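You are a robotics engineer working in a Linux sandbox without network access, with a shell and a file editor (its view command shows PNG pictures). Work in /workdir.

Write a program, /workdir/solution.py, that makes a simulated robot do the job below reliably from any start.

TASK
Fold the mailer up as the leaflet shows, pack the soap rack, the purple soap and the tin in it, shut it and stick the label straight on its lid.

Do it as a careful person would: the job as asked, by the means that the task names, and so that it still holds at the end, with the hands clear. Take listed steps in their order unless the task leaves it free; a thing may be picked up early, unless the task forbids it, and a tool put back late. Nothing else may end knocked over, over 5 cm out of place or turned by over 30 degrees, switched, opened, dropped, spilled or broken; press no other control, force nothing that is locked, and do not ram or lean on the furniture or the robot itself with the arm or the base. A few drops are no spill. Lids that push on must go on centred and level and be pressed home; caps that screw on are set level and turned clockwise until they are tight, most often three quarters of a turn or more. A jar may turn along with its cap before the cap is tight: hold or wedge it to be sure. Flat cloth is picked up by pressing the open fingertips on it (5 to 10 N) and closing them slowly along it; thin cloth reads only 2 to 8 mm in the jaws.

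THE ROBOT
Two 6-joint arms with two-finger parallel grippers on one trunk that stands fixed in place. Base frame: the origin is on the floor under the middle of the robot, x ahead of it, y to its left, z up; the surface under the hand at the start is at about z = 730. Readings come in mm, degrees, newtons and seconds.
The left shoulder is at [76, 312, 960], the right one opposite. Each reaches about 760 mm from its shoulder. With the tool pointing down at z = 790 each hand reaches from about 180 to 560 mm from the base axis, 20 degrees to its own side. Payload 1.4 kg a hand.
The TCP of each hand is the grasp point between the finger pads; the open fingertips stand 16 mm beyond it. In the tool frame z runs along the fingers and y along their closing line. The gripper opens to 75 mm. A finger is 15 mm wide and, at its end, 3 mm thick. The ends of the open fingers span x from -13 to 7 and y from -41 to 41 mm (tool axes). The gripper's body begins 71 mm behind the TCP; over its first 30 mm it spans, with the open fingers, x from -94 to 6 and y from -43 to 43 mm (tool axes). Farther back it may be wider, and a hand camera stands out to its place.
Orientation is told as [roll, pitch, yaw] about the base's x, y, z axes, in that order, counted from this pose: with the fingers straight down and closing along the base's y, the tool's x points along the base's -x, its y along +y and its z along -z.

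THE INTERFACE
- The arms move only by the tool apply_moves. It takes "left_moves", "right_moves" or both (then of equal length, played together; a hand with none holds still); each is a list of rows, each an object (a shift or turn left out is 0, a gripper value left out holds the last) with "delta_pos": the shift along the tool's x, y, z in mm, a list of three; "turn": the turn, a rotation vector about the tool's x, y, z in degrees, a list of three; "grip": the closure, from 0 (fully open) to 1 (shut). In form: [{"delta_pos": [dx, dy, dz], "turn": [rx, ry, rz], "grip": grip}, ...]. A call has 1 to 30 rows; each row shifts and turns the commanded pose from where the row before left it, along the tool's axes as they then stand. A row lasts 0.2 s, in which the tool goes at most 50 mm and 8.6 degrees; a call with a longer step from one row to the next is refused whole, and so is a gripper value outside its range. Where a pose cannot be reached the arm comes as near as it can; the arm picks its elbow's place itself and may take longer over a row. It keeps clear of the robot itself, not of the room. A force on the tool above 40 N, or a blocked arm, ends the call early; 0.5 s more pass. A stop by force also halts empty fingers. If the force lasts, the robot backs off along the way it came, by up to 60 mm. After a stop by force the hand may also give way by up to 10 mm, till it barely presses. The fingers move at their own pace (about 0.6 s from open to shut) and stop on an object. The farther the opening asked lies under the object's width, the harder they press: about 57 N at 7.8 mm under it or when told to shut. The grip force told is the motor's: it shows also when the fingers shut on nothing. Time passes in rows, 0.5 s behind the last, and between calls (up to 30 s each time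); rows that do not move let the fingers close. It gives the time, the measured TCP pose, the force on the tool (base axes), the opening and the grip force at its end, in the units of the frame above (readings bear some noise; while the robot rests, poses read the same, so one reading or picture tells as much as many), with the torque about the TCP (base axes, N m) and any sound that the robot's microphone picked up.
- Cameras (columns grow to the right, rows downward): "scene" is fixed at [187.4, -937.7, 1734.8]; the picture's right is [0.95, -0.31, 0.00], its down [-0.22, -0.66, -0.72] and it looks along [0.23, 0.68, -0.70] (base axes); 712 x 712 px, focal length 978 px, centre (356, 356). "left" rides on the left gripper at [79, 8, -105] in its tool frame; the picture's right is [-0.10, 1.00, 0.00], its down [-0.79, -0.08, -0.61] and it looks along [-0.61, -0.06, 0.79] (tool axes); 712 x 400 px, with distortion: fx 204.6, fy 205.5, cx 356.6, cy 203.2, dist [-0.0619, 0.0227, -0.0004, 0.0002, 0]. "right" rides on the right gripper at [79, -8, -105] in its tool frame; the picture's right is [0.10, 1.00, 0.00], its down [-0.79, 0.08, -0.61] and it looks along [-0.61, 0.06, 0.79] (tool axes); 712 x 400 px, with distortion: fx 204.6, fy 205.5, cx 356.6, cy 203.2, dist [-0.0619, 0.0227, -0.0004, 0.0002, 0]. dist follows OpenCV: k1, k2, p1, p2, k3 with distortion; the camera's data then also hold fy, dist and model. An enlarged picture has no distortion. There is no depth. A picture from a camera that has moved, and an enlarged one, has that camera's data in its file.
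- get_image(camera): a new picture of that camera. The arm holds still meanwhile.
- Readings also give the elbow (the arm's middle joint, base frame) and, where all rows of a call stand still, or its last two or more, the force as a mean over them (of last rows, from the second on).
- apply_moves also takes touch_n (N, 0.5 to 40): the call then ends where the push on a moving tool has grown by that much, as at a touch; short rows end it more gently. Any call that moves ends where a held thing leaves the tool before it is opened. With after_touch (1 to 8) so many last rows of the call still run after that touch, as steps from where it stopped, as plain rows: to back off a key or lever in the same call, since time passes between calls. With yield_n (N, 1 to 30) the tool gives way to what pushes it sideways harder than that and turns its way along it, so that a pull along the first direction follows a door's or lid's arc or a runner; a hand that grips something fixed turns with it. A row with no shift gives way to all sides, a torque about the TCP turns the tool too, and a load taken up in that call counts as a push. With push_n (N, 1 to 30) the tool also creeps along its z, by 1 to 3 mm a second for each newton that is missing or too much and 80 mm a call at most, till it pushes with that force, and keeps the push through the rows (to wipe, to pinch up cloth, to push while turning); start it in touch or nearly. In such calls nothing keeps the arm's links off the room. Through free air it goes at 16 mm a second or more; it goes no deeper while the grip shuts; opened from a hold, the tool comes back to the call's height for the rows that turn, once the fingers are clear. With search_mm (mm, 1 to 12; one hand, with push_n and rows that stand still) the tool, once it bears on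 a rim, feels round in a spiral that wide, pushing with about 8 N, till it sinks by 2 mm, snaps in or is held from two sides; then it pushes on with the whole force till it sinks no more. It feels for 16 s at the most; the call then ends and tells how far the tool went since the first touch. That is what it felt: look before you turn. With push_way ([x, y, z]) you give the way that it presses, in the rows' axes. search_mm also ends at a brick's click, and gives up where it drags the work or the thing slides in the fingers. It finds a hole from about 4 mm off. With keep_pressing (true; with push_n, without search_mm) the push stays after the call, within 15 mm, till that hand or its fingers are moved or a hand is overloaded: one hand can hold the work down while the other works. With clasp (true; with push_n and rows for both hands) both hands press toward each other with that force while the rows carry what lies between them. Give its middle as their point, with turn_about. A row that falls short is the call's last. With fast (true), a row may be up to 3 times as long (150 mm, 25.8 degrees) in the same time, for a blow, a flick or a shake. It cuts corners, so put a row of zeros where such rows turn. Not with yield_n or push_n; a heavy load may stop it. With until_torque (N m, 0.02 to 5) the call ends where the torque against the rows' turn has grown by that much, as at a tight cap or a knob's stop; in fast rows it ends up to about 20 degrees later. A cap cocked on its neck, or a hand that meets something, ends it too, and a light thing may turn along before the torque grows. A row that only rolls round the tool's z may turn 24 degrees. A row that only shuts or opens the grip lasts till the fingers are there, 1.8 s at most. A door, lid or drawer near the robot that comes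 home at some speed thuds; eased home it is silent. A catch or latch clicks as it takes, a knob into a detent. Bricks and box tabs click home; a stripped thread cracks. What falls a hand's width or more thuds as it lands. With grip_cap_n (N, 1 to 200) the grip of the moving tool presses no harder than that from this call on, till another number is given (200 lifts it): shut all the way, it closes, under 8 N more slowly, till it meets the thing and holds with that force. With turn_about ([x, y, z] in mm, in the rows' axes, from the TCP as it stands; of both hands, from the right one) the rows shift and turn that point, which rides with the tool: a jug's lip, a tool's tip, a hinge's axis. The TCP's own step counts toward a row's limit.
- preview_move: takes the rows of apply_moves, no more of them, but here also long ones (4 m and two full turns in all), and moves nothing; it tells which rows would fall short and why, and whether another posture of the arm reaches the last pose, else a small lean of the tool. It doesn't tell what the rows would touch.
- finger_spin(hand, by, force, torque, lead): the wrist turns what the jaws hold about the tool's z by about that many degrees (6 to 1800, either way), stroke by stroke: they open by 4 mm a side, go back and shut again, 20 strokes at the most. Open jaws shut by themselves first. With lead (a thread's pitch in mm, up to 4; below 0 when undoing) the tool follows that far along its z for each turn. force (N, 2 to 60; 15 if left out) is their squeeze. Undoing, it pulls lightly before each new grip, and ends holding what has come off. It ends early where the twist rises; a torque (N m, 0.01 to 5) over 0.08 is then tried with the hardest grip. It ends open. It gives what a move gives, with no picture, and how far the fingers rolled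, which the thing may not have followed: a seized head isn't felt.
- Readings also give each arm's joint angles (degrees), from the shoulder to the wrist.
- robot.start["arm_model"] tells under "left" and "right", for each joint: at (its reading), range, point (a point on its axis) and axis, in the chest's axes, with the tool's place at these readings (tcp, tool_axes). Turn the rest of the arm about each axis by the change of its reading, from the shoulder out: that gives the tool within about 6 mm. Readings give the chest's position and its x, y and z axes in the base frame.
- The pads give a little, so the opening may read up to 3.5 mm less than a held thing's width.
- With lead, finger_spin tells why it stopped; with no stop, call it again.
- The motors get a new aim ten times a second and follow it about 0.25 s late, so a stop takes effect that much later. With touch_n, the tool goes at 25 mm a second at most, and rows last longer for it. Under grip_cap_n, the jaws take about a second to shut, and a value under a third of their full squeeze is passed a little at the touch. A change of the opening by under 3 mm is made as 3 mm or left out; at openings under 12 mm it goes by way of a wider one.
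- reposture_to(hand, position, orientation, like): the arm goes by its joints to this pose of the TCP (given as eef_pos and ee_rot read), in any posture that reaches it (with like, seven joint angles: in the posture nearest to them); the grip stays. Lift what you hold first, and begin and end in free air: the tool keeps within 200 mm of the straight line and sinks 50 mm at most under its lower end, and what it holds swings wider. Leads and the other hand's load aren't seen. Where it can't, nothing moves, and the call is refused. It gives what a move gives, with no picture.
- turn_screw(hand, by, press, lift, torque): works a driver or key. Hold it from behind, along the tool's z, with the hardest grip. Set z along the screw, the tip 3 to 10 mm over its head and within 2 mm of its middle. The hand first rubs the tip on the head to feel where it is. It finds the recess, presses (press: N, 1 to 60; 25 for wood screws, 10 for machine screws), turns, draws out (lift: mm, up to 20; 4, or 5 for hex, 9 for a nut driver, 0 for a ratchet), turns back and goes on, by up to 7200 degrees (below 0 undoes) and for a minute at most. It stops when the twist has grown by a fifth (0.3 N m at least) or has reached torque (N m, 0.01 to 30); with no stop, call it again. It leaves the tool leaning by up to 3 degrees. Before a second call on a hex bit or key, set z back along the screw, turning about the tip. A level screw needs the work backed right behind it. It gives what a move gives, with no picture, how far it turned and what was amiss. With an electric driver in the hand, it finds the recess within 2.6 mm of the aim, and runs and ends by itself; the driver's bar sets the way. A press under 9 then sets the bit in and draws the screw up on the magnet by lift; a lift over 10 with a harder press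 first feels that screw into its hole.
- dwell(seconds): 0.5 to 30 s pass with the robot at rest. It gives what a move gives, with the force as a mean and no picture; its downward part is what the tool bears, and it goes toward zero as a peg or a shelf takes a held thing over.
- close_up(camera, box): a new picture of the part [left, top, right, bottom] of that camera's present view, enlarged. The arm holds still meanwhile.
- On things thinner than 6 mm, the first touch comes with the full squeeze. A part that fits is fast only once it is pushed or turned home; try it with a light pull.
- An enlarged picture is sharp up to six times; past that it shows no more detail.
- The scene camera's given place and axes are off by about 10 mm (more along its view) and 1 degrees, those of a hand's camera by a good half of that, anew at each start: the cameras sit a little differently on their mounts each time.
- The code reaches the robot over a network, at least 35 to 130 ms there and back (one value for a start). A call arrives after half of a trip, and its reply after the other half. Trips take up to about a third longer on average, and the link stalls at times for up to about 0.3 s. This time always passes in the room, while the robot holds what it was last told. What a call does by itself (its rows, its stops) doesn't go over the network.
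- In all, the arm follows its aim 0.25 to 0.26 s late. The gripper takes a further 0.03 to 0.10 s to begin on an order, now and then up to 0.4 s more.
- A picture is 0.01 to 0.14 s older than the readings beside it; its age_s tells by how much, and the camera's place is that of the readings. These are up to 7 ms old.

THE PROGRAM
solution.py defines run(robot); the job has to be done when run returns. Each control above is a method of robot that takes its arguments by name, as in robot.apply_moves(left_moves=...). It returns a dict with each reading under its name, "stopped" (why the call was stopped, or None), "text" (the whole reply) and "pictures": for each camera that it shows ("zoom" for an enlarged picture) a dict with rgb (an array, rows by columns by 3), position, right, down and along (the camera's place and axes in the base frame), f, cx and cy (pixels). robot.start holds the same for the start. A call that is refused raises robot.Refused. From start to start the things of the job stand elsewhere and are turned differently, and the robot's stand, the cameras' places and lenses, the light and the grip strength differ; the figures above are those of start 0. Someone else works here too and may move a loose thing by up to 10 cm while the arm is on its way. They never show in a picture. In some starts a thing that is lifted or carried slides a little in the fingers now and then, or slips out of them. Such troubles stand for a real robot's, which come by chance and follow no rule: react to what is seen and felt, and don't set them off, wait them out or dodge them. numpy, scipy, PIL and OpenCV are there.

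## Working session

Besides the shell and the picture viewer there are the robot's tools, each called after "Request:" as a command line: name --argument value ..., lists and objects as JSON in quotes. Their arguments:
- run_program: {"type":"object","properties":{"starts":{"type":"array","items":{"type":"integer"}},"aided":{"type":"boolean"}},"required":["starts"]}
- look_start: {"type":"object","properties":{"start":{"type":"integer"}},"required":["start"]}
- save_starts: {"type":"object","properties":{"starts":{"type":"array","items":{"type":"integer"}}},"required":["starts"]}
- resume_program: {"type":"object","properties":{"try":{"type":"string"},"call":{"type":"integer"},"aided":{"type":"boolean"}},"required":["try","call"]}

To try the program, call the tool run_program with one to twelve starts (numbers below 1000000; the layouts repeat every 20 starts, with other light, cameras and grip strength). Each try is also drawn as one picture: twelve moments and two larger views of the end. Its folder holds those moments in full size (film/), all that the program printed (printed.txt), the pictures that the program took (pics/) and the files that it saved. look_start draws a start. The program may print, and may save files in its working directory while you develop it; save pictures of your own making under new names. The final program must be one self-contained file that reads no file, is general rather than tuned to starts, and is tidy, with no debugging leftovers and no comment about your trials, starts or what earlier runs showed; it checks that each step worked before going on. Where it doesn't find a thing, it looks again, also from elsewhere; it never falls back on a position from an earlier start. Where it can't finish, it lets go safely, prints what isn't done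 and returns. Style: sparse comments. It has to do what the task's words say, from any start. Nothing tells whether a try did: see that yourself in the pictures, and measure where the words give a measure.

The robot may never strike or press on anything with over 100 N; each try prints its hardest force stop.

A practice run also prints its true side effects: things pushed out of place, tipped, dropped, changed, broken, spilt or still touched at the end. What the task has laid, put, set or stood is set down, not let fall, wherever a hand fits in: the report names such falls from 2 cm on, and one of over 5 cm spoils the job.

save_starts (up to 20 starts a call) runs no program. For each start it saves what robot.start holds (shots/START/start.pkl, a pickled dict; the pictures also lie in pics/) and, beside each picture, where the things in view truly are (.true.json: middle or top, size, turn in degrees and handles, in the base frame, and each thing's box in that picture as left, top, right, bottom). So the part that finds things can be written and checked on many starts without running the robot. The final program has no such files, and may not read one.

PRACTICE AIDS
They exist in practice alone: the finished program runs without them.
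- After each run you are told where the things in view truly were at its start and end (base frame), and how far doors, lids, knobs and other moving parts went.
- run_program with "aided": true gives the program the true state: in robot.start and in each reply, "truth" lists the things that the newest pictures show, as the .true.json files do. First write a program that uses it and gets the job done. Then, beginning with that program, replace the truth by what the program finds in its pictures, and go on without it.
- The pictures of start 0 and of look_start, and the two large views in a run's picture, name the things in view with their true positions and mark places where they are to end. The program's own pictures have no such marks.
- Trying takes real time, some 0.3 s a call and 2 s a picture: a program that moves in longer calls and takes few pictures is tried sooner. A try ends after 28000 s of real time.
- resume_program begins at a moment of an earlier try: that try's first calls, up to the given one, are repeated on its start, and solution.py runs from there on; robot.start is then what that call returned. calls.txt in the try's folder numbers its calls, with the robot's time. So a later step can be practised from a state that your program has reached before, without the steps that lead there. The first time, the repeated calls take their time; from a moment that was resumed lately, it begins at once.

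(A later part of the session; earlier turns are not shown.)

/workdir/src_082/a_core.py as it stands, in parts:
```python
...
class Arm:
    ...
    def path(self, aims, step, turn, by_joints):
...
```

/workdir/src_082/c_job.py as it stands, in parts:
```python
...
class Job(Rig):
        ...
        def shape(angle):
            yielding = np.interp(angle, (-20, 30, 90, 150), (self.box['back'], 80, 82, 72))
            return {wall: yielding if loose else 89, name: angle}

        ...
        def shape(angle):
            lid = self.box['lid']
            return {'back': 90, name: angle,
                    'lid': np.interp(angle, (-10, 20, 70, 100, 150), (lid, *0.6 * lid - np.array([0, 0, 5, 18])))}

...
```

View /workdir/runs/082_start102/film.png

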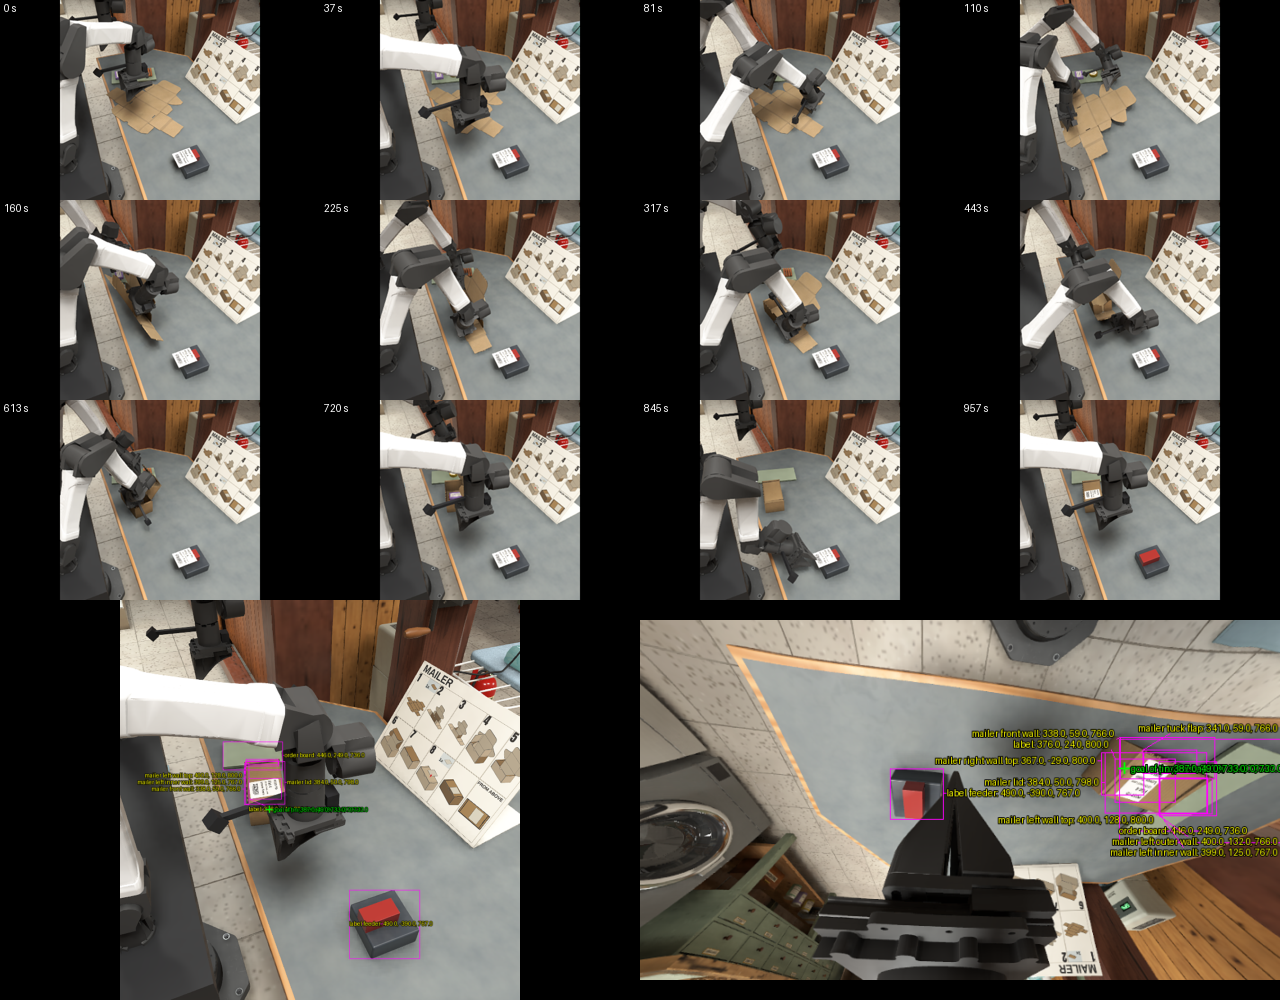

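```bash
cd /workdir && cat src_082/a_core.py src_082/b_vision.py src_082/c_job.py | wc -l && wc -l solution.py && md5sum solution.py && cat build.sh && diff -r src src_082 && echo same_src; grep -n "truth\|open(\|pickle\|imwrite\|z_hook" solution.py | head; ls runs | tail -15
```

```text
1491
1491 solution.py
7740ab691c61aa136243ec49a4bfab4b  solution.py
#!/bin/bash
# ./build.sh final | ./build.sh dev LAST RETRY [rundir step last]...
cd /workdir
if [ "$1" = final ]; then cat src/a_core.py src/b_vision.py src/c_job.py > solution.py; exit; fi
cat src/a_core.py src/b_vision.py src/c_job.py src/z_hook.py $EXTRA > solution.py
python3 - "$@" >> solution.py <<'P'
import sys,pickle,base64
a=sys.argv; r=[]
for k in range(4,len(a),3):
    d=pickle.load(open('runs/%s/log.pkl'%a[k],'rb'))[1][int(a[k+1])]; r.append((int(a[k+1]),int(a[k+2]),d)); print('resume',a[k],'call',d['n'],file=sys.stderr)
import os; print('LAST, RETRY, RESUME = %s, %s, %r'%(a[2],a[3],r and base64.b64encode(pickle.dumps(r)).decode())); print('TRACE = [%s]'%os.environ.get('TRACE',''))
P
same_src
081_start39
081_start7
081_start9
082_start100
082_start101
082_start102
082_start103
082_start104
082_start105
082_start106
082_start107
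082_start108
082_start109
082_start110
082_start111
```

Request:
run_program --starts '[112,113,114,115,116,117,118,119]'

```text
start 112: the program ran to its end; ended at 909 s after 574 calls; force stops 0; side effects: none; picture: runs/083_start112/film.png
truly, at the start (base frame, mm): mailer middle [468.0, -43.0, 731.0], turned -87.0 degrees; soap rack middle [541.0, 250.0, 750.0], turned -94.0 degrees; mailer inside top [472.0, -43.0, 733.0], turned -87.0 degrees; purple soap middle [371.0, 252.0, 750.0], turned -87.0 degrees; tin middle [456.0, 251.0, 750.0], turned -101.0 degrees; label middle [453.0, -390.0, 806.0], turned -90.0 degrees; mailer right front ear middle [395.0, -147.0, 731.0], turned to -0.0 degrees (shut 90.0, open 0.0); mailer right outer wall middle [475.0, -161.0, 731.0], turned to -0.0 degrees (shut 90.0, open 0.0); mailer front wall middle [388.0, -47.0, 731.0], turned to -0.0 degrees (shut 90.0, open 0.0); mailer right wall top middle [477.0, -198.0, 731.0], turned to -0.0 degrees (shut 90.0, open 0.0); mailer right inner wall middle [479.0, -235.0, 731.0], turned to -0.0 degrees (shut 90.0, open 0.0); mailer right back ear middle [552.0, -138.0, 731.0], turned to 0.0 degrees (shut 90.0, open 0.0); mailer left front ear middle [384.0, 52.0, 731.0], turned to -0.0 degrees (shut 90.0, open 0.0); mailer back wall middle [548.0, -38.0, 731.0], turned to -0.0 degrees (shut 90.0, open 0.0); label feeder middle [490.0, -390.0, 767.0], turned -90.0 degrees; mailer left inner wall middle [457.0, 150.0, 731.0], turned to 0.0 degrees (shut 90.0, open 0.0)
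truly, at the end (base frame, mm): mailer middle [375.0, 47.0, 731.0], turned -102.0 degrees; mailer inside top [378.0, 46.0, 733.0], turned -102.0 degrees; purple soap middle [378.0, 47.0, 757.0], turned -13.0 degrees; tin middle [380.0, 46.0, 774.0], turned -115.0 degrees; label middle [369.0, 24.0, 800.0], turned -101.0 degrees; mailer left wall top middle [392.0, 125.0, 800.0], turned to 93.1 degrees (shut 90.0, open 0.0); label feeder middle [490.0, -390.0, 767.0], turned -90.0 degrees; mailer left front ear middle [366.0, 131.0, 765.0], turned to 89.4 degrees (shut 90.0, open 0.0); order board middle [456.0, 251.0, 736.0], turned -91.0 degrees; mailer left outer wall middle [392.0, 128.0, 766.0], turned to 89.6 degrees (shut 90.0, open 0.0); mailer left lid wing middle [393.0, 116.0, 774.0], turned to 91.1 degrees (shut 90.0, open 0.0); mailer left inner wall middle [391.0, 121.0, 767.0], turned to 86.3 degrees (shut 90.0, open 0.0); mailer lid middle [375.0, 47.0, 798.0], turned to 91.5 degrees (shut 90.0, open 0.0); mailer front wall middle [330.0, 57.0, 766.0], turned to 89.3 degrees (shut 90.0, open 0.0); mailer tuck flap middle [333.0, 56.0, 766.0], turned to 88.1 degrees (shut 90.0, open 0.0); mailer right wall top middle [357.0, -32.0, 800.0], turned to 94.7 degrees (shut 90.0, open 0.0)
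truly, parts that move: mailer right front ear turns from 90 (shut) to 0 (open) degrees: -0 at the start, -10.6 to 160.3 on the way, 89.4 at the end; mailer right outer wall turns from 90 (shut) to 0 (open) degrees: -0 at the start, -2.2 to 90.4 on the way, 89.6 at the end; mailer front wall turns from 90 (shut) to 0 (open) degrees: -0 at the start, -5.8 to 140.8 on the way, 89.3 at the end; mailer right wall top turns from 90 (shut) to 0 (open) degrees: -0 at the start, -0 to 99.6 on the way, 94.7 at the end; mailer right inner wall turns from 90 (shut) to 0 (open) degrees: -0 at the start, -0 to 104.7 on the way, 84.7 at the end; mailer right back ear turns from 90 (shut) to 0 (open) degrees: 0 at the start, -1.5 to 147.4 on the way, 89.4 at the end; mailer left front ear turns from 90 (shut) to 0 (open) degrees: -0 at the start, -1.2 to 147.6 on the way, 89.4 at the end; mailer back wall turns from 90 (shut) to 0 (open) degrees: -0 at the start, -1.7 to 135.7 on the way, 91.1 at the end

start 113: the program ran to its end; ended at 918 s after 580 calls; force stops 0; side effects: none; picture: runs/083_start113/film.png
truly, at the start (base frame, mm): mailer middle [464.0, -105.0, 731.0], turned -81.0 degrees; soap rack middle [554.0, 249.0, 750.0], turned -98.0 degrees; mailer inside top [468.0, -105.0, 733.0], turned -81.0 degrees; purple soap middle [385.0, 265.0, 750.0], turned -91.0 degrees; tin middle [470.0, 257.0, 750.0], turned -105.0 degrees; label middle [433.0, -399.0, 806.0], turned -82.0 degrees; mailer front wall middle [385.0, -118.0, 731.0], turned to -0.0 degrees (shut 90.0, open 0.0); mailer right front ear middle [402.0, -216.0, 731.0], turned to -0.0 degrees (shut 90.0, open 0.0); mailer left front ear middle [370.0, -19.0, 731.0], turned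 to -0.0 degrees (shut 90.0, open 0.0); mailer right outer wall middle [483.0, -222.0, 731.0], turned to -0.0 degrees (shut 90.0, open 0.0); mailer right wall top middle [489.0, -259.0, 731.0], turned to -0.0 degrees (shut 90.0, open 0.0); mailer left outer wall middle [445.0, 11.0, 731.0], turned to -0.0 degrees (shut 90.0, open 0.0); mailer back wall middle [543.0, -92.0, 731.0], turned to -0.0 degrees (shut 90.0, open 0.0); mailer right inner wall middle [495.0, -295.0, 731.0], turned to -0.0 degrees (shut 90.0, open 0.0); mailer right back ear middle [557.0, -191.0, 731.0], turned to 0.0 degrees (shut 90.0, open 0.0); mailer left wall top middle [439.0, 49.0, 731.0], turned to -0.0 degrees (shut 90.0, open 0.0)
truly, at the end (base frame, mm): mailer middle [371.0, 46.0, 731.0], turned -100.0 degrees; mailer inside top [375.0, 46.0, 733.0], turned -100.0 degrees; purple soap middle [373.0, 47.0, 757.0], turned -11.0 degrees; tin middle [373.0, 47.0, 774.0], turned -119.0 degrees; label middle [365.0, 25.0, 800.0], turned -101.0 degrees; label feeder middle [470.0, -394.0, 767.0], turned -82.0 degrees; mailer left wall top middle [385.0, 125.0, 800.0], turned to 93.1 degrees (shut 90.0, open 0.0); mailer left front ear middle [359.0, 130.0, 765.0], turned to 89.4 degrees (shut 90.0, open 0.0); mailer left outer wall middle [385.0, 129.0, 766.0], turned to 89.6 degrees (shut 90.0, open 0.0); order board middle [470.0, 257.0, 736.0], turned -95.0 degrees; mailer left lid wing middle [386.0, 116.0, 774.0], turned to 91.5 degrees (shut 90.0, open 0.0); mailer left inner wall middle [384.0, 122.0, 767.0], turned to 86.3 degrees (shut 90.0, open 0.0); mailer lid middle [371.0, 46.0, 798.0], turned to 91.5 degrees (shut 90.0, open 0.0); mailer right wall top middle [357.0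, -33.0, 800.0], turned to 93.9 degrees (shut 90.0, open 0.0); mailer front wall middle [326.0, 54.0, 766.0], turned to 89.3 degrees (shut 90.0, open 0.0); mailer tuck flap middle [329.0, 54.0, 766.0], turned to 88.1 degrees (shut 90.0, open 0.0)
truly, parts that move: mailer front wall turns from 90 (shut) to 0 (open) degrees: -0 at the start, -5 to 140.7 on the way, 89.3 at the end; mailer right front ear turns from 90 (shut) to 0 (open) degrees: -0 at the start, -10.7 to 161.3 on the way, 89.4 at the end; mailer left front ear turns from 90 (shut) to 0 (open) degrees: -0 at the start, -1.3 to 147.3 on the way, 89.4 at the end; mailer right outer wall turns from 90 (shut) to 0 (open) degrees: -0 at the start, -1.8 to 90.4 on the way, 89.6 at the end; mailer right wall top turns from 90 (shut) to 0 (open) degrees: -0 at the start, -0 to 98.2 on the way, 93.9 at the end; mailer left outer wall turns from 90 (shut) to 0 (open) degrees: -0 at the start, -1.7 to 90.4 on the way, 89.6 at the end; mailer back wall turns from 90 (shut) to 0 (open) degrees: -0 at the start, -1.5 to 134.7 on the way, 91.1 at the end; mailer right inner wall turns from 90 (shut) to 0 (open) degrees: -0 at the start, -0 to 106.8 on the way, 85.5 at the end

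start 114: the program ran to its end; ended at 917 s after 581 calls; force stops 0; side effects: none; picture: runs/083_start114/film.png
truly, at the start (base frame, mm): mailer middle [430.0, -55.0, 731.0], turned -83.0 degrees; soap rack middle [552.0, 253.0, 750.0], turned -90.0 degrees; mailer inside top [434.0, -54.0, 733.0], turned -83.0 degrees; purple soap middle [382.0, 245.0, 750.0], turned -83.0 degrees; tin middle [467.0, 249.0, 750.0], turned -97.0 degrees; label middle [453.0, -390.0, 806.0], turned -90.0 degrees; mailer left inner wall middle [407.0, 137.0, 731.0], turned to 0.0 degrees (shut 90.0, open 0.0); mailer left wall top middle [411.0, 100.0, 731.0], turned to 0.0 degrees (shut 90.0, open 0.0); mailer front wall middle [351.0, -64.0, 731.0], turned to -0.0 degrees (shut 90.0, open 0.0); mailer right front ear middle [365.0, -163.0, 731.0], turned to -0.0 degrees (shut 90.0, open 0.0); mailer left outer wall middle [416.0, 63.0, 731.0], turned to -0.0 degrees (shut 90.0, open 0.0); order board middle [467.0, 249.0, 736.0], turned -87.0 degrees; mailer left front ear middle [340.0, 35.0, 731.0], turned to -0.0 degrees (shut 90.0, open 0.0); mailer right outer wall middle [445.0, -172.0, 731.0], turned to -0.0 degrees (shut 90.0, open 0.0); mailer left back ear middle [496.0, 54.0, 731.0], turned to 0.0 degrees (shut 90.0, open 0.0); mailer right wall top middle [449.0, -209.0, 731.0], turned to -0.0 degrees (shut 90.0, open 0.0)
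truly, at the end (base frame, mm): mailer middle [384.0, 53.0, 731.0], turned -103.0 degrees; mailer inside top [388.0, 52.0, 733.0], turned -103.0 degrees; purple soap middle [386.0, 55.0, 757.0], turned -15.0 degrees; tin middle [388.0, 54.0, 774.0], turned -113.0 degrees; label middle [378.0, 27.0, 800.0], turned -102.0 degrees; mailer left wall top middle [402.0, 131.0, 800.0], turned to 93.1 degrees (shut 90.0, open 0.0); label feeder middle [492.0, -391.0, 767.0], turned -90.0 degrees; mailer left front ear middle [376.0, 137.0, 765.0], turned to 89.4 degrees (shut 90.0, open 0.0); order board middle [467.0, 249.0, 736.0], turned -87.0 degrees; mailer left outer wall middle [402.0, 135.0, 766.0], turned to 89.6 degrees (shut 90.0, open 0.0); mailer left inner wall middle [401.0, 128.0, 767.0], turned to 86.3 degrees (shut 90.0, open 0.0); mailer left lid wing middle [402.0, 121.0, 774.0], turned to 93.4 degrees (shut 90.0, open 0.0); mailer lid middle [384.0, 53.0, 798.0], turned to 91.5 degrees (shut 90.0, open 0.0); mailer front wall middle [339.0, 63.0, 766.0], turned to 89.3 degrees (shut 90.0, open 0.0); mailer tuck flap middle [342.0, 63.0, 766.0], turned to 88.1 degrees (shut 90.0, open 0.0); mailer right wall top middle [366.0, -25.0, 800.0], turned to 94.7 degrees (shut 90.0, open 0.0)
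truly, parts that move: mailer left inner wall turns from 90 (shut) to 0 (open) degrees: 0 at the start, 0 to 110.4 on the way, 86.3 at the end; mailer left wall top turns from 90 (shut) to 0 (open) degrees: 0 at the start, 0 to 100.2 on the way, 93.1 at the end; mailer front wall turns from 90 (shut) to 0 (open) degrees: -0 at the start, -9.5 to 139 on the way, 89.3 at the end; mailer right front ear turns from 90 (shut) to 0 (open) degrees: -0 at the start, -6.1 to 155.9 on the way, 89.4 at the end; mailer left outer wall turns from 90 (shut) to 0 (open) degrees: -0 at the start, -1.8 to 90.4 on the way, 89.6 at the end; mailer left front ear turns from 90 (shut) to 0 (open) degrees: -0 at the start, -1.3 to 150 on the way, 89.4 at the end; mailer right outer wall turns from 90 (shut) to 0 (open) degrees: -0 at the start, -1.9 to 90.4 on the way, 89.6 at the end; mailer left back ear turns from 90 (shut) to 0 (open) degrees: 0 at the start, -3.2 to 146.6 on the way, 89.4 at the end

start 115: the program ran to its end; ended at 989 s after 591 calls; force stops 1, the hardest at 40 N; side effects: none; picture: runs/083_start115/film.png
truly, at the start (base frame, mm): mailer middle [451.0, -86.0, 731.0], turned -121.0 degrees; soap rack middle [550.0, 240.0, 750.0], turned -97.0 degrees; mailer inside top [455.0, -88.0, 733.0], turned -121.0 degrees; purple soap middle [380.0, 253.0, 750.0], turned -90.0 degrees; tin middle [465.0, 246.0, 750.0], turned -104.0 degrees; label middle [453.0, -390.0, 806.0], turned -90.0 degrees; mailer right front ear middle [333.0, -131.0, 731.0], turned to -0.0 degrees (shut 90.0, open 0.0); mailer right outer wall middle [390.0, -187.0, 731.0], turned to -0.0 degrees (shut 90.0, open 0.0); mailer right wall top middle [371.0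, -220.0, 731.0], turned to -0.0 degrees (shut 90.0, open 0.0); mailer right inner wall middle [351.0, -251.0, 731.0], turned to -0.0 degrees (shut 90.0, open 0.0); mailer front wall middle [383.0, -45.0, 731.0], turned to -0.0 degrees (shut 90.0, open 0.0); mailer right back ear middle [467.0, -212.0, 731.0], turned to 0.0 degrees (shut 90.0, open 0.0); mailer back wall middle [520.0, -128.0, 731.0], turned to -0.0 degrees (shut 90.0, open 0.0); mailer right lid wing middle [535.0, -250.0, 731.0], turned to 0.0 degrees (shut 90.0, open 0.0); mailer left front ear middle [436.0, 40.0, 731.0], turned to -0.0 degrees (shut 90.0, open 0.0); mailer lid middle [587.0, -168.0, 731.0], turned to -0.0 degrees (shut 90.0, open 0.0)
truly, at the end (base frame, mm): mailer middle [381.0, 30.0, 731.0], turned -99.0 degrees; mailer inside top [385.0, 29.0, 733.0], turned -99.0 degrees; purple soap middle [387.0, 33.0, 757.0], turned -13.0 degrees; tin middle [379.0, 32.0, 774.0], turned -118.0 degrees; label middle [376.0, 8.0, 800.0], turned -99.0 degrees; mailer left wall top middle [393.0, 109.0, 800.0], turned to 92.2 degrees (shut 90.0, open 0.0); label feeder middle [490.0, -390.0, 767.0], turned -90.0 degrees; order board middle [465.0, 246.0, 736.0], turned -94.0 degrees; mailer left front ear middle [367.0, 113.0, 765.0], turned to 89.4 degrees (shut 90.0, open 0.0); mailer left outer wall middle [393.0, 113.0, 766.0], turned to 89.6 degrees (shut 90.0, open 0.0); mailer left lid wing middle [394.0, 100.0, 774.0], turned to 91.6 degrees (shut 90.0, open 0.0); mailer left inner wall middle [392.0, 105.0, 767.0], turned to 87.2 degrees (shut 90.0, open 0.0); mailer right wall top middle [369.0, -49.0, 801.0], turned to 89.7 degrees (shut 90.0, open 0.0); mailer lid middle [381.0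, 30.0, 799.0], turned to 91.4 degrees (shut 90.0, open 0.0); mailer front wall middle [335.0, 37.0, 766.0], turned to 89.3 degrees (shut 90.0, open 0.0); mailer tuck flap middle [338.0, 36.0, 766.0], turned to 88.2 degrees (shut 90.0, open 0.0)
truly, parts that move: mailer right front ear turns from 90 (shut) to 0 (open) degrees: -0 at the start, -10.6 to 156.7 on the way, 89.4 at the end; mailer right outer wall turns from 90 (shut) to 0 (open) degrees: -0 at the start, -1.8 to 90.3 on the way, 89.6 at the end; mailer right wall top turns from 90 (shut) to 0 (open) degrees: -0 at the start, -0 to 98.8 on the way, 89.7 at the end; mailer right inner wall turns from 90 (shut) to 0 (open) degrees: -0 at the start, -0 to 110.1 on the way, 89.7 at the end; mailer front wall turns from 90 (shut) to 0 (open) degrees: -0 at the start, -7.3 to 140.5 on the way, 89.3 at the end; mailer right back ear turns from 90 (shut) to 0 (open) degrees: 0 at the start, -1.3 to 148.9 on the way, 89.4 at the end; mailer back wall turns from 90 (shut) to 0 (open) degrees: -0 at the start, -1.2 to 113.8 on the way, 91.1 at the end; mailer right lid wing turns from 90 (shut) to 0 (open) degrees: 0 at the start, -1.3 to 155.3 on the way, 90.5 at the end

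start 116: the program ran to its end; ended at 920 s after 565 calls; force stops 0; side effects: none; picture: runs/083_start116/film.png
truly, at the start (base frame, mm): mailer middle [390.0, -91.0, 731.0], turned -113.0 degrees; soap rack middle [544.0, 270.0, 750.0], turned -86.0 degrees; mailer inside top [394.0, -93.0, 733.0], turned -113.0 degrees; purple soap middle [376.0, 249.0, 750.0], turned -79.0 degrees; tin middle [460.0, 259.0, 750.0], turned -93.0 degrees; label middle [451.0, -392.0, 806.0], turned -88.0 degrees; mailer right outer wall middle [344.0, -200.0, 731.0], turned to -0.0 degrees (shut 90.0, open 0.0); mailer right wall top middle [329.0, -235.0, 731.0], turned to -0.0 degrees (shut 90.0, open 0.0); mailer right back ear middle [423.0, -213.0, 731.0], turned to 0.0 degrees (shut 90.0, open 0.0); mailer right front ear middle [279.0, -152.0, 731.0], turned to -0.0 degrees (shut 90.0, open 0.0); mailer back wall middle [464.0, -122.0, 731.0], turned to -0.0 degrees (shut 90.0, open 0.0); mailer right inner wall middle [315.0, -269.0, 731.0], turned to -0.0 degrees (shut 90.0, open 0.0); mailer front wall middle [317.0, -60.0, 731.0], turned to -0.0 degrees (shut 90.0, open 0.0); mailer right lid wing middle [497.0, -242.0, 731.0], turned to 0.0 degrees (shut 90.0, open 0.0); mailer lid middle [536.0, -153.0, 731.0], turned to -0.0 degrees (shut 90.0, open 0.0); mailer left back ear middle [501.0, -30.0, 731.0], turned to 0.0 degrees (shut 90.0, open 0.0)
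truly, at the end (base frame, mm): mailer middle [385.0, 51.0, 731.0], turned -101.0 degrees; mailer inside top [389.0, 50.0, 733.0], turned -101.0 degrees; purple soap middle [388.0, 54.0, 757.0], turned -11.0 degrees; tin middle [389.0, 52.0, 774.0], turned -110.0 degrees; label middle [378.0, 29.0, 800.0], turned -102.0 degrees; label feeder middle [487.0, -390.0, 767.0], turned -88.0 degrees; mailer left wall top middle [400.0, 129.0, 800.0], turned to 92.2 degrees (shut 90.0, open 0.0); order board middle [460.0, 259.0, 736.0], turned -83.0 degrees; mailer left front ear middle [374.0, 134.0, 765.0], turned to 89.4 degrees (shut 90.0, open 0.0); mailer left outer wall middle [401.0, 133.0, 766.0], turned to 89.6 degrees (shut 90.0, open 0.0); mailer left inner wall middle [399.0, 126.0, 767.0], turned to 87.2 degrees (shut 90.0, open 0.0); mailer left lid wing middle [401.0, 119.0, 774.0], turned to 93.9 degrees (shut 90.0, open 0.0); mailer lid middle [385.0, 51.0, 798.0], turned to 91.5 degrees (shut 90.0, open 0.0); mailer right wall top middle [370.0, -28.0, 801.0], turned to 90.3 degrees (shut 90.0, open 0.0); mailer front wall middle [340.0, 59.0, 766.0], turned to 89.3 degrees (shut 90.0, open 0.0); mailer tuck flap middle [343.0, 59.0, 766.0], turned to 88.1 degrees (shut 90.0, open 0.0)
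truly, parts that move: mailer right outer wall turns from 90 (shut) to 0 (open) degrees: -0 at the start, -1.8 to 90.4 on the way, 89.6 at the end; mailer right wall top turns from 90 (shut) to 0 (open) degrees: -0 at the start, -0 to 98.1 on the way, 90.3 at the end; mailer right back ear turns from 90 (shut) to 0 (open) degrees: 0 at the start, -1.2 to 148.7 on the way, 89.4 at the end; mailer right front ear turns from 90 (shut) to 0 (open) degrees: -0 at the start, -8.9 to 156.9 on the way, 89.4 at the end; mailer back wall turns from 90 (shut) to 0 (open) degrees: -0 at the start, -2.3 to 137.4 on the way, 91.1 at the end; mailer right inner wall turns from 90 (shut) to 0 (open) degrees: -0 at the start, -0 to 111.2 on the way, 89.1 at the end; mailer front wall turns from 90 (shut) to 0 (open) degrees: -0 at the start, -8 to 139.9 on the way, 89.3 at the end; mailer right lid wing turns from 90 (shut) to 0 (open) degrees: 0 at the start, -1.3 to 161 on the way, 94.2 at the end

start 117: the program ran to its end; ended at 956 s after 592 calls; force stops 1, the hardest at 40 N; side effects: none; picture: runs/083_start117/film.png
truly, at the start (base frame, mm): mailer middle [456.0, -86.0, 731.0], turned -106.0 degrees; soap rack middle [538.0, 245.0, 750.0], turned -93.0 degrees; mailer inside top [460.0, -87.0, 733.0], turned -106.0 degrees; purple soap middle [368.0, 245.0, 750.0], turned -86.0 degrees; tin middle [453.0, 245.0, 750.0], turned -100.0 degrees; label middle [453.0, -390.0, 806.0], turned -90.0 degrees; mailer right front ear middle [354.0, -161.0, 731.0], turned to -0.0 degrees (shut 90.0, open 0.0); mailer front wall middle [380.0, -64.0, 731.0], turned to -0.0 degrees (shut 90.0, open 0.0); mailer right outer wall middle [424.0, -200.0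, 731.0], turned to -0.0 degrees (shut 90.0, open 0.0); mailer right wall top middle [414.0, -236.0, 731.0], turned to -0.0 degrees (shut 90.0, open 0.0); mailer right inner wall middle [404.0, -272.0, 731.0], turned to -0.0 degrees (shut 90.0, open 0.0); mailer left front ear middle [408.0, 31.0, 731.0], turned to -0.0 degrees (shut 90.0, open 0.0); mailer right back ear middle [505.0, -203.0, 731.0], turned to 0.0 degrees (shut 90.0, open 0.0); mailer back wall middle [534.0, -108.0, 731.0], turned to -0.0 degrees (shut 90.0, open 0.0); order board middle [453.0, 245.0, 736.0], turned -90.0 degrees; mailer left outer wall middle [488.0, 28.0, 731.0], turned to -0.0 degrees (shut 90.0, open 0.0)
truly, at the end (base frame, mm): mailer middle [391.0, 35.0, 731.0], turned -103.0 degrees; mailer inside top [395.0, 34.0, 733.0], turned -103.0 degrees; purple soap middle [400.0, 37.0, 757.0], turned -16.0 degrees; tin middle [398.0, 37.0, 774.0], turned -116.0 degrees; label middle [384.0, 14.0, 800.0], turned -103.0 degrees; order board middle [453.0, 245.0, 736.0], turned -90.0 degrees; mailer left wall top middle [409.0, 113.0, 800.0], turned to 92.1 degrees (shut 90.0, open 0.0); label feeder middle [490.0, -390.0, 767.0], turned -90.0 degrees; mailer left front ear middle [384.0, 118.0, 765.0], turned to 89.4 degrees (shut 90.0, open 0.0); mailer left outer wall middle [410.0, 116.0, 766.0], turned to 89.6 degrees (shut 90.0, open 0.0); mailer left inner wall middle [409.0, 109.0, 767.0], turned to 87.3 degrees (shut 90.0, open 0.0); mailer left lid wing middle [410.0, 102.0, 774.0], turned to 94.2 degrees (shut 90.0, open 0.0); mailer right wall top middle [374.0, -44.0, 800.0], turned to 94.6 degrees (shut 90.0, open 0.0); mailer lid middle [392.0, 34.0, 798.0], turned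 to 91.5 degrees (shut 90.0, open 0.0); mailer front wall middle [347.0, 45.0, 766.0], turned to 89.3 degrees (shut 90.0, open 0.0); mailer tuck flap middle [350.0, 44.0, 766.0], turned to 88.1 degrees (shut 90.0, open 0.0)
truly, parts that move: mailer right front ear turns from 90 (shut) to 0 (open) degrees: -0 at the start, -8.9 to 156.6 on the way, 89.4 at the end; mailer front wall turns from 90 (shut) to 0 (open) degrees: -0 at the start, -7.2 to 140 on the way, 89.3 at the end; mailer right outer wall turns from 90 (shut) to 0 (open) degrees: -0 at the start, -1.8 to 90.3 on the way, 89.6 at the end; mailer right wall top turns from 90 (shut) to 0 (open) degrees: -0 at the start, -0 to 98.2 on the way, 94.6 at the end; mailer right inner wall turns from 90 (shut) to 0 (open) degrees: -0 at the start, -0 to 103.6 on the way, 84.8 at the end; mailer left front ear turns from 90 (shut) to 0 (open) degrees: -0 at the start, -1.1 to 143.9 on the way, 89.4 at the end; mailer right back ear turns from 90 (shut) to 0 (open) degrees: 0 at the start, -1.2 to 150.8 on the way, 89.4 at the end; mailer back wall turns from 90 (shut) to 0 (open) degrees: -0 at the start, -1.9 to 137.2 on the way, 91.1 at the end

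start 118: the program ran to its end; ended at 987 s after 608 calls; force stops 0; side effects: none; picture: runs/083_start118/film.png
truly, at the start (base frame, mm): mailer middle [411.0, -66.0, 731.0], turned -124.0 degrees; soap rack middle [540.0, 249.0, 750.0], turned -92.0 degrees; mailer inside top [415.0, -68.0, 733.0], turned -124.0 degrees; purple soap middle [370.0, 247.0, 750.0], turned -85.0 degrees; tin middle [455.0, 248.0, 750.0], turned -99.0 degrees; label middle [465.0, -386.0, 806.0], turned -102.0 degrees; mailer right front ear middle [290.0, -104.0, 731.0], turned to -0.0 degrees (shut 90.0, open 0.0); mailer right outer wall middle [345.0, -163.0, 731.0], turned to -0.0 degrees (shut 90.0, open 0.0); mailer right wall top middle [324.0, -195.0, 731.0], turned to -0.0 degrees (shut 90.0, open 0.0); mailer front wall middle [345.0, -21.0, 731.0], turned to -0.0 degrees (shut 90.0, open 0.0); mailer right inner wall middle [303.0, -225.0, 731.0], turned to -0.0 degrees (shut 90.0, open 0.0); mailer right back ear middle [420.0, -192.0, 731.0], turned to 0.0 degrees (shut 90.0, open 0.0); mailer back wall middle [478.0, -111.0, 731.0], turned to -0.0 degrees (shut 90.0, open 0.0); mailer left front ear middle [403.0, 61.0, 731.0], turned to -0.0 degrees (shut 90.0, open 0.0); mailer right lid wing middle [487.0, -234.0, 731.0], turned to 0.0 degrees (shut 90.0, open 0.0); mailer left outer wall middle [478.0, 32.0, 731.0], turned to -0.0 degrees (shut 90.0, open 0.0)
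truly, at the end (base frame, mm): mailer middle [377.0, 34.0, 731.0], turned -108.0 degrees; mailer inside top [380.0, 33.0, 733.0], turned -108.0 degrees; purple soap middle [385.0, 34.0, 757.0], turned -19.0 degrees; tin middle [380.0, 36.0, 774.0], turned -121.0 degrees; label middle [370.0, 15.0, 800.0], turned -107.0 degrees; order board middle [455.0, 248.0, 736.0], turned -89.0 degrees; mailer left wall top middle [401.0, 111.0, 800.0], turned to 93.2 degrees (shut 90.0, open 0.0); mailer left front ear middle [377.0, 119.0, 765.0], turned to 89.4 degrees (shut 90.0, open 0.0); mailer left outer wall middle [402.0, 114.0, 766.0], turned to 89.6 degrees (shut 90.0, open 0.0); label feeder middle [502.0, -393.0, 767.0], turned -102.0 degrees; mailer left lid wing middle [401.0, 102.0, 774.0], turned to 91.2 degrees (shut 90.0, open 0.0); mailer left inner wall middle [400.0, 107.0, 767.0], turned to 86.2 degrees (shut 90.0, open 0.0); mailer front wall middle [333.0, 49.0, 766.0], turned to 89.3 degrees (shut 90.0, open 0.0); mailer lid middle [377.0, 34.0, 799.0], turned to 91.4 degrees (shut 90.0, open 0.0); mailer tuck flap middle [336.0, 48.0, 766.0], turned to 88.2 degrees (shut 90.0, open 0.0); mailer right wall top middle [352.0, -42.0, 800.0], turned to 94.6 degrees (shut 90.0, open 0.0)
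truly, parts that move: mailer right front ear turns from 90 (shut) to 0 (open) degrees: -0 at the start, -10.1 to 157.2 on the way, 89.4 at the end; mailer right outer wall turns from 90 (shut) to 0 (open) degrees: -0 at the start, -1.9 to 90.4 on the way, 89.6 at the end; mailer right wall top turns from 90 (shut) to 0 (open) degrees: -0 at the start, -0 to 98.1 on the way, 94.6 at the end; mailer front wall turns from 90 (shut) to 0 (open) degrees: -0 at the start, -6.5 to 140.3 on the way, 89.3 at the end; mailer right inner wall turns from 90 (shut) to 0 (open) degrees: -0 at the start, -0 to 104.5 on the way, 84.8 at the end; mailer right back ear turns from 90 (shut) to 0 (open) degrees: 0 at the start, -1.4 to 145.7 on the way, 89.4 at the end; mailer back wall turns from 90 (shut) to 0 (open) degrees: -0 at the start, -1.6 to 135.5 on the way, 91.1 at the end; mailer left front ear turns from 90 (shut) to 0 (open) degrees: -0 at the start, -1.1 to 149.3 on the way, 89.4 at the end

start 119: the program ran to its end; ended at 949 s after 607 calls; force stops 0; side effects: none; picture: runs/083_start119/film.png
truly, at the start (base frame, mm): mailer middle [466.0, -96.0, 731.0], turned -93.0 degrees; soap rack middle [545.0, 260.0, 750.0], turned -93.0 degrees; mailer inside top [470.0, -96.0, 733.0], turned -93.0 degrees; purple soap middle [375.0, 260.0, 750.0], turned -86.0 degrees; tin middle [460.0, 260.0, 750.0], turned -100.0 degrees; label middle [463.0, -400.0, 806.0], turned -77.0 degrees; mailer right front ear middle [384.0, -192.0, 731.0], turned to -0.0 degrees (shut 90.0, open 0.0); mailer front wall middle [387.0, -92.0, 731.0], turned to -0.0 degrees (shut 90.0, open 0.0); mailer right outer wall middle [461.0, -214.0, 731.0], turned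 to -0.0 degrees (shut 90.0, open 0.0); mailer left front ear middle [392.0, 7.0, 731.0], turned to -0.0 degrees (shut 90.0, open 0.0); mailer right wall top middle [459.0, -252.0, 731.0], turned to -0.0 degrees (shut 90.0, open 0.0); mailer right inner wall middle [458.0, -288.0, 731.0], turned to -0.0 degrees (shut 90.0, open 0.0); mailer left outer wall middle [472.0, 22.0, 731.0], turned to -0.0 degrees (shut 90.0, open 0.0); mailer left inner wall middle [475.0, 97.0, 731.0], turned to -0.0 degrees (shut 90.0, open 0.0); mailer right back ear middle [540.0, -199.0, 731.0], turned to 0.0 degrees (shut 90.0, open 0.0); mailer left wall top middle [473.0, 60.0, 731.0], turned to -0.0 degrees (shut 90.0, open 0.0)
truly, at the end (base frame, mm): mailer middle [375.0, 49.0, 731.0], turned -101.0 degrees; mailer inside top [379.0, 49.0, 733.0], turned -101.0 degrees; purple soap middle [381.0, 49.0, 757.0], turned -12.0 degrees; tin middle [380.0, 49.0, 774.0], turned -116.0 degrees; label middle [371.0, 23.0, 800.0], turned -101.0 degrees; mailer left wall top middle [391.0, 128.0, 800.0], turned to 92.9 degrees (shut 90.0, open 0.0); mailer left front ear middle [365.0, 133.0, 765.0], turned to 89.4 degrees (shut 90.0, open 0.0); label feeder middle [499.0, -391.0, 767.0], turned -77.0 degrees; order board middle [460.0, 260.0, 736.0], turned -90.0 degrees; mailer left outer wall middle [392.0, 131.0, 766.0], turned to 89.6 degrees (shut 90.0, open 0.0); mailer left lid wing middle [392.0, 119.0, 774.0], turned to 90.0 degrees (shut 90.0, open 0.0); mailer left inner wall middle [390.0, 124.0, 767.0], turned to 86.5 degrees (shut 90.0, open 0.0); mailer lid middle [375.0, 49.0, 798.0], turned to 91.5 degrees (shut 90.0, open 0.0); mailer front wall middle [330.0, 58.0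, 766.0], turned to 89.3 degrees (shut 90.0, open 0.0); mailer tuck flap middle [333.0, 58.0, 766.0], turned to 88.1 degrees (shut 90.0, open 0.0); mailer right wall top middle [359.0, -29.0, 800.0], turned to 94.6 degrees (shut 90.0, open 0.0)
truly, parts that move: mailer right front ear turns from 90 (shut) to 0 (open) degrees: -0 at the start, -10.5 to 156.8 on the way, 89.4 at the end; mailer front wall turns from 90 (shut) to 0 (open) degrees: -0 at the start, -7.4 to 140.4 on the way, 89.3 at the end; mailer right outer wall turns from 90 (shut) to 0 (open) degrees: -0 at the start, -1.8 to 90.3 on the way, 89.6 at the end; mailer left front ear turns from 90 (shut) to 0 (open) degrees: -0 at the start, -1.3 to 148.2 on the way, 89.4 at the end; mailer right wall top turns from 90 (shut) to 0 (open) degrees: -0 at the start, -0 to 98.3 on the way, 94.6 at the end; mailer right inner wall turns from 90 (shut) to 0 (open) degrees: -0 at the start, -0 to 100.9 on the way, 84.7 at the end; mailer left outer wall turns from 90 (shut) to 0 (open) degrees: -0 at the start, -1.8 to 90.4 on the way, 89.6 at the end; mailer left inner wall turns from 90 (shut) to 0 (open) degrees: -0 at the start, -0 to 105.2 on the way, 86.5 at the end
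```

```bash
cd /workdir; for s in 112 113 114 115 116 117 118 119; do echo "== $s: $(wc -c < runs/083_start$s/printed.txt) bytes"; head -5 runs/083_start$s/printed.txt; done; ls runs/083_start115; head -5 runs/083_start115/calls.txt; for d in 082_start102 083_start115 083_start117; do echo == $d; grep -n -i "stop\|force" runs/$d/calls.txt | head; done
```

```text
== 112: 0 bytes
== 113: 0 bytes
== 114: 0 bytes
== 115: 0 bytes
== 116: 0 bytes
== 117: 0 bytes
== 118: 0 bytes
== 119: 0 bytes
calls.txt
film
film.png
pics
printed.txt
solution.py
1 2.0 s apply_moves
2 5.7 s apply_moves
3 5.9 s get_image
4 11.4 s apply_moves
5 11.5 s get_image
== 082_start102
== 083_start115
== 083_start117
```

View /workdir/runs/083_start115/film.png

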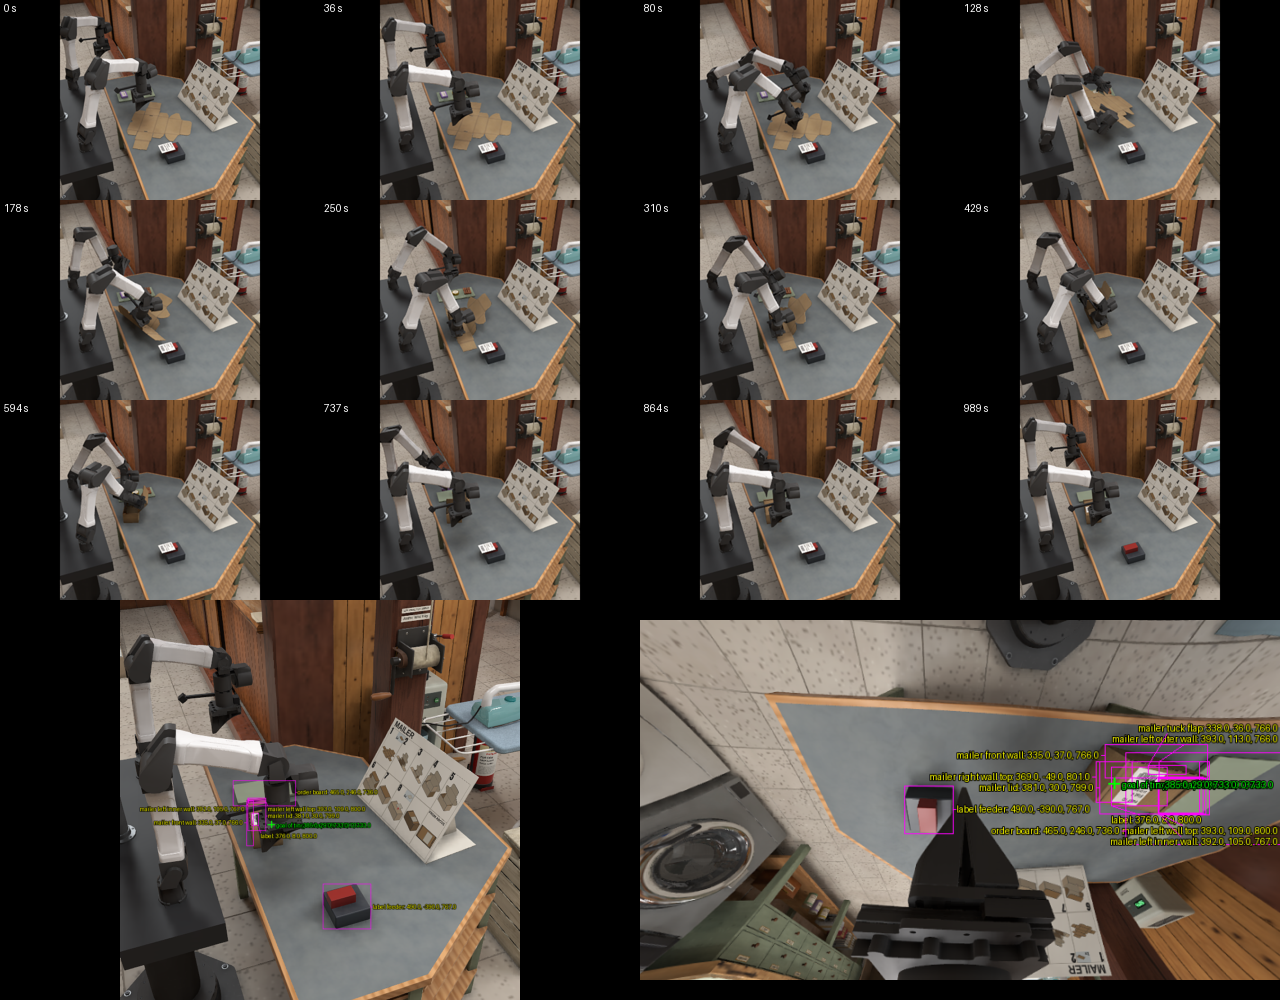

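```bash
cd /workdir && ls runs/083_start115/pics | tail -12; python3 - <<'P'
import glob,cv2,numpy as np,os
tiles=[]
for s in range(100,120):
    d=glob.glob('runs/08[23]_start%d'%s)[0]
    z=sorted(glob.glob(d+'/pics/*zoom*.png'),key=lambda p:int(os.path.basename(p).split('_')[0]))
    im=cv2.imread(z[-1]); h,w=im.shape[:2]
    k=300/max(h,w); im=cv2.resize(im,(int(w*k),int(h*k)),interpolation=cv2.INTER_AREA)
    t=np.zeros((300,300,3),np.uint8); t[:im.shape[0],:im.shape[1]]=im
    cv2.putText(t,str(s),(4,22),0,0.8,(0,255,255),2); tiles.append(t)
sheet=np.vstack([np.hstack(tiles[i:i+5]) for i in range(0,20,5)])
cv2.imwrite('dev/ends_100_119.png',sheet)
E={112:(375,47,-102,369,24,-101),113:(371,46,-100,365,25,-101),114:(384,53,-103,378,27,-102),115:(381,30,-99,376,8,-99),116:(385,51,-101,378,29,-102),117:(392,34,-103,384,14,-103),118:(377,34,-108,370,15,-107),119:(375,49,-101,371,23,-101)}
for s,(x,y,a,lx,ly,la) in E.items():
    t=np.radians(a+90); dx,dy=lx-x,ly-y
    print(s,round(dx*np.cos(t)+dy*np.sin(t),1),round(-dx*np.sin(t)+dy*np.cos(t),1),la-a)
P
```

```text
574_zoom.json
574_zoom.png
576_right.json
576_right.png
586_zoom.json
586_zoom.png
610_zoom.json
610_zoom.png
644_zoom.json
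644_zoom.png
645_zoom.json
645_zoom.png
112 -1.1 -23.7 1
113 -2.3 -21.7 -1
114 0.0 -26.7 1
115 -1.5 -22.5 0
116 -2.7 -22.9 -1
117 -3.3 -21.3 0
118 -0.8 -20.2 1
119 1.0 -26.3 0
```

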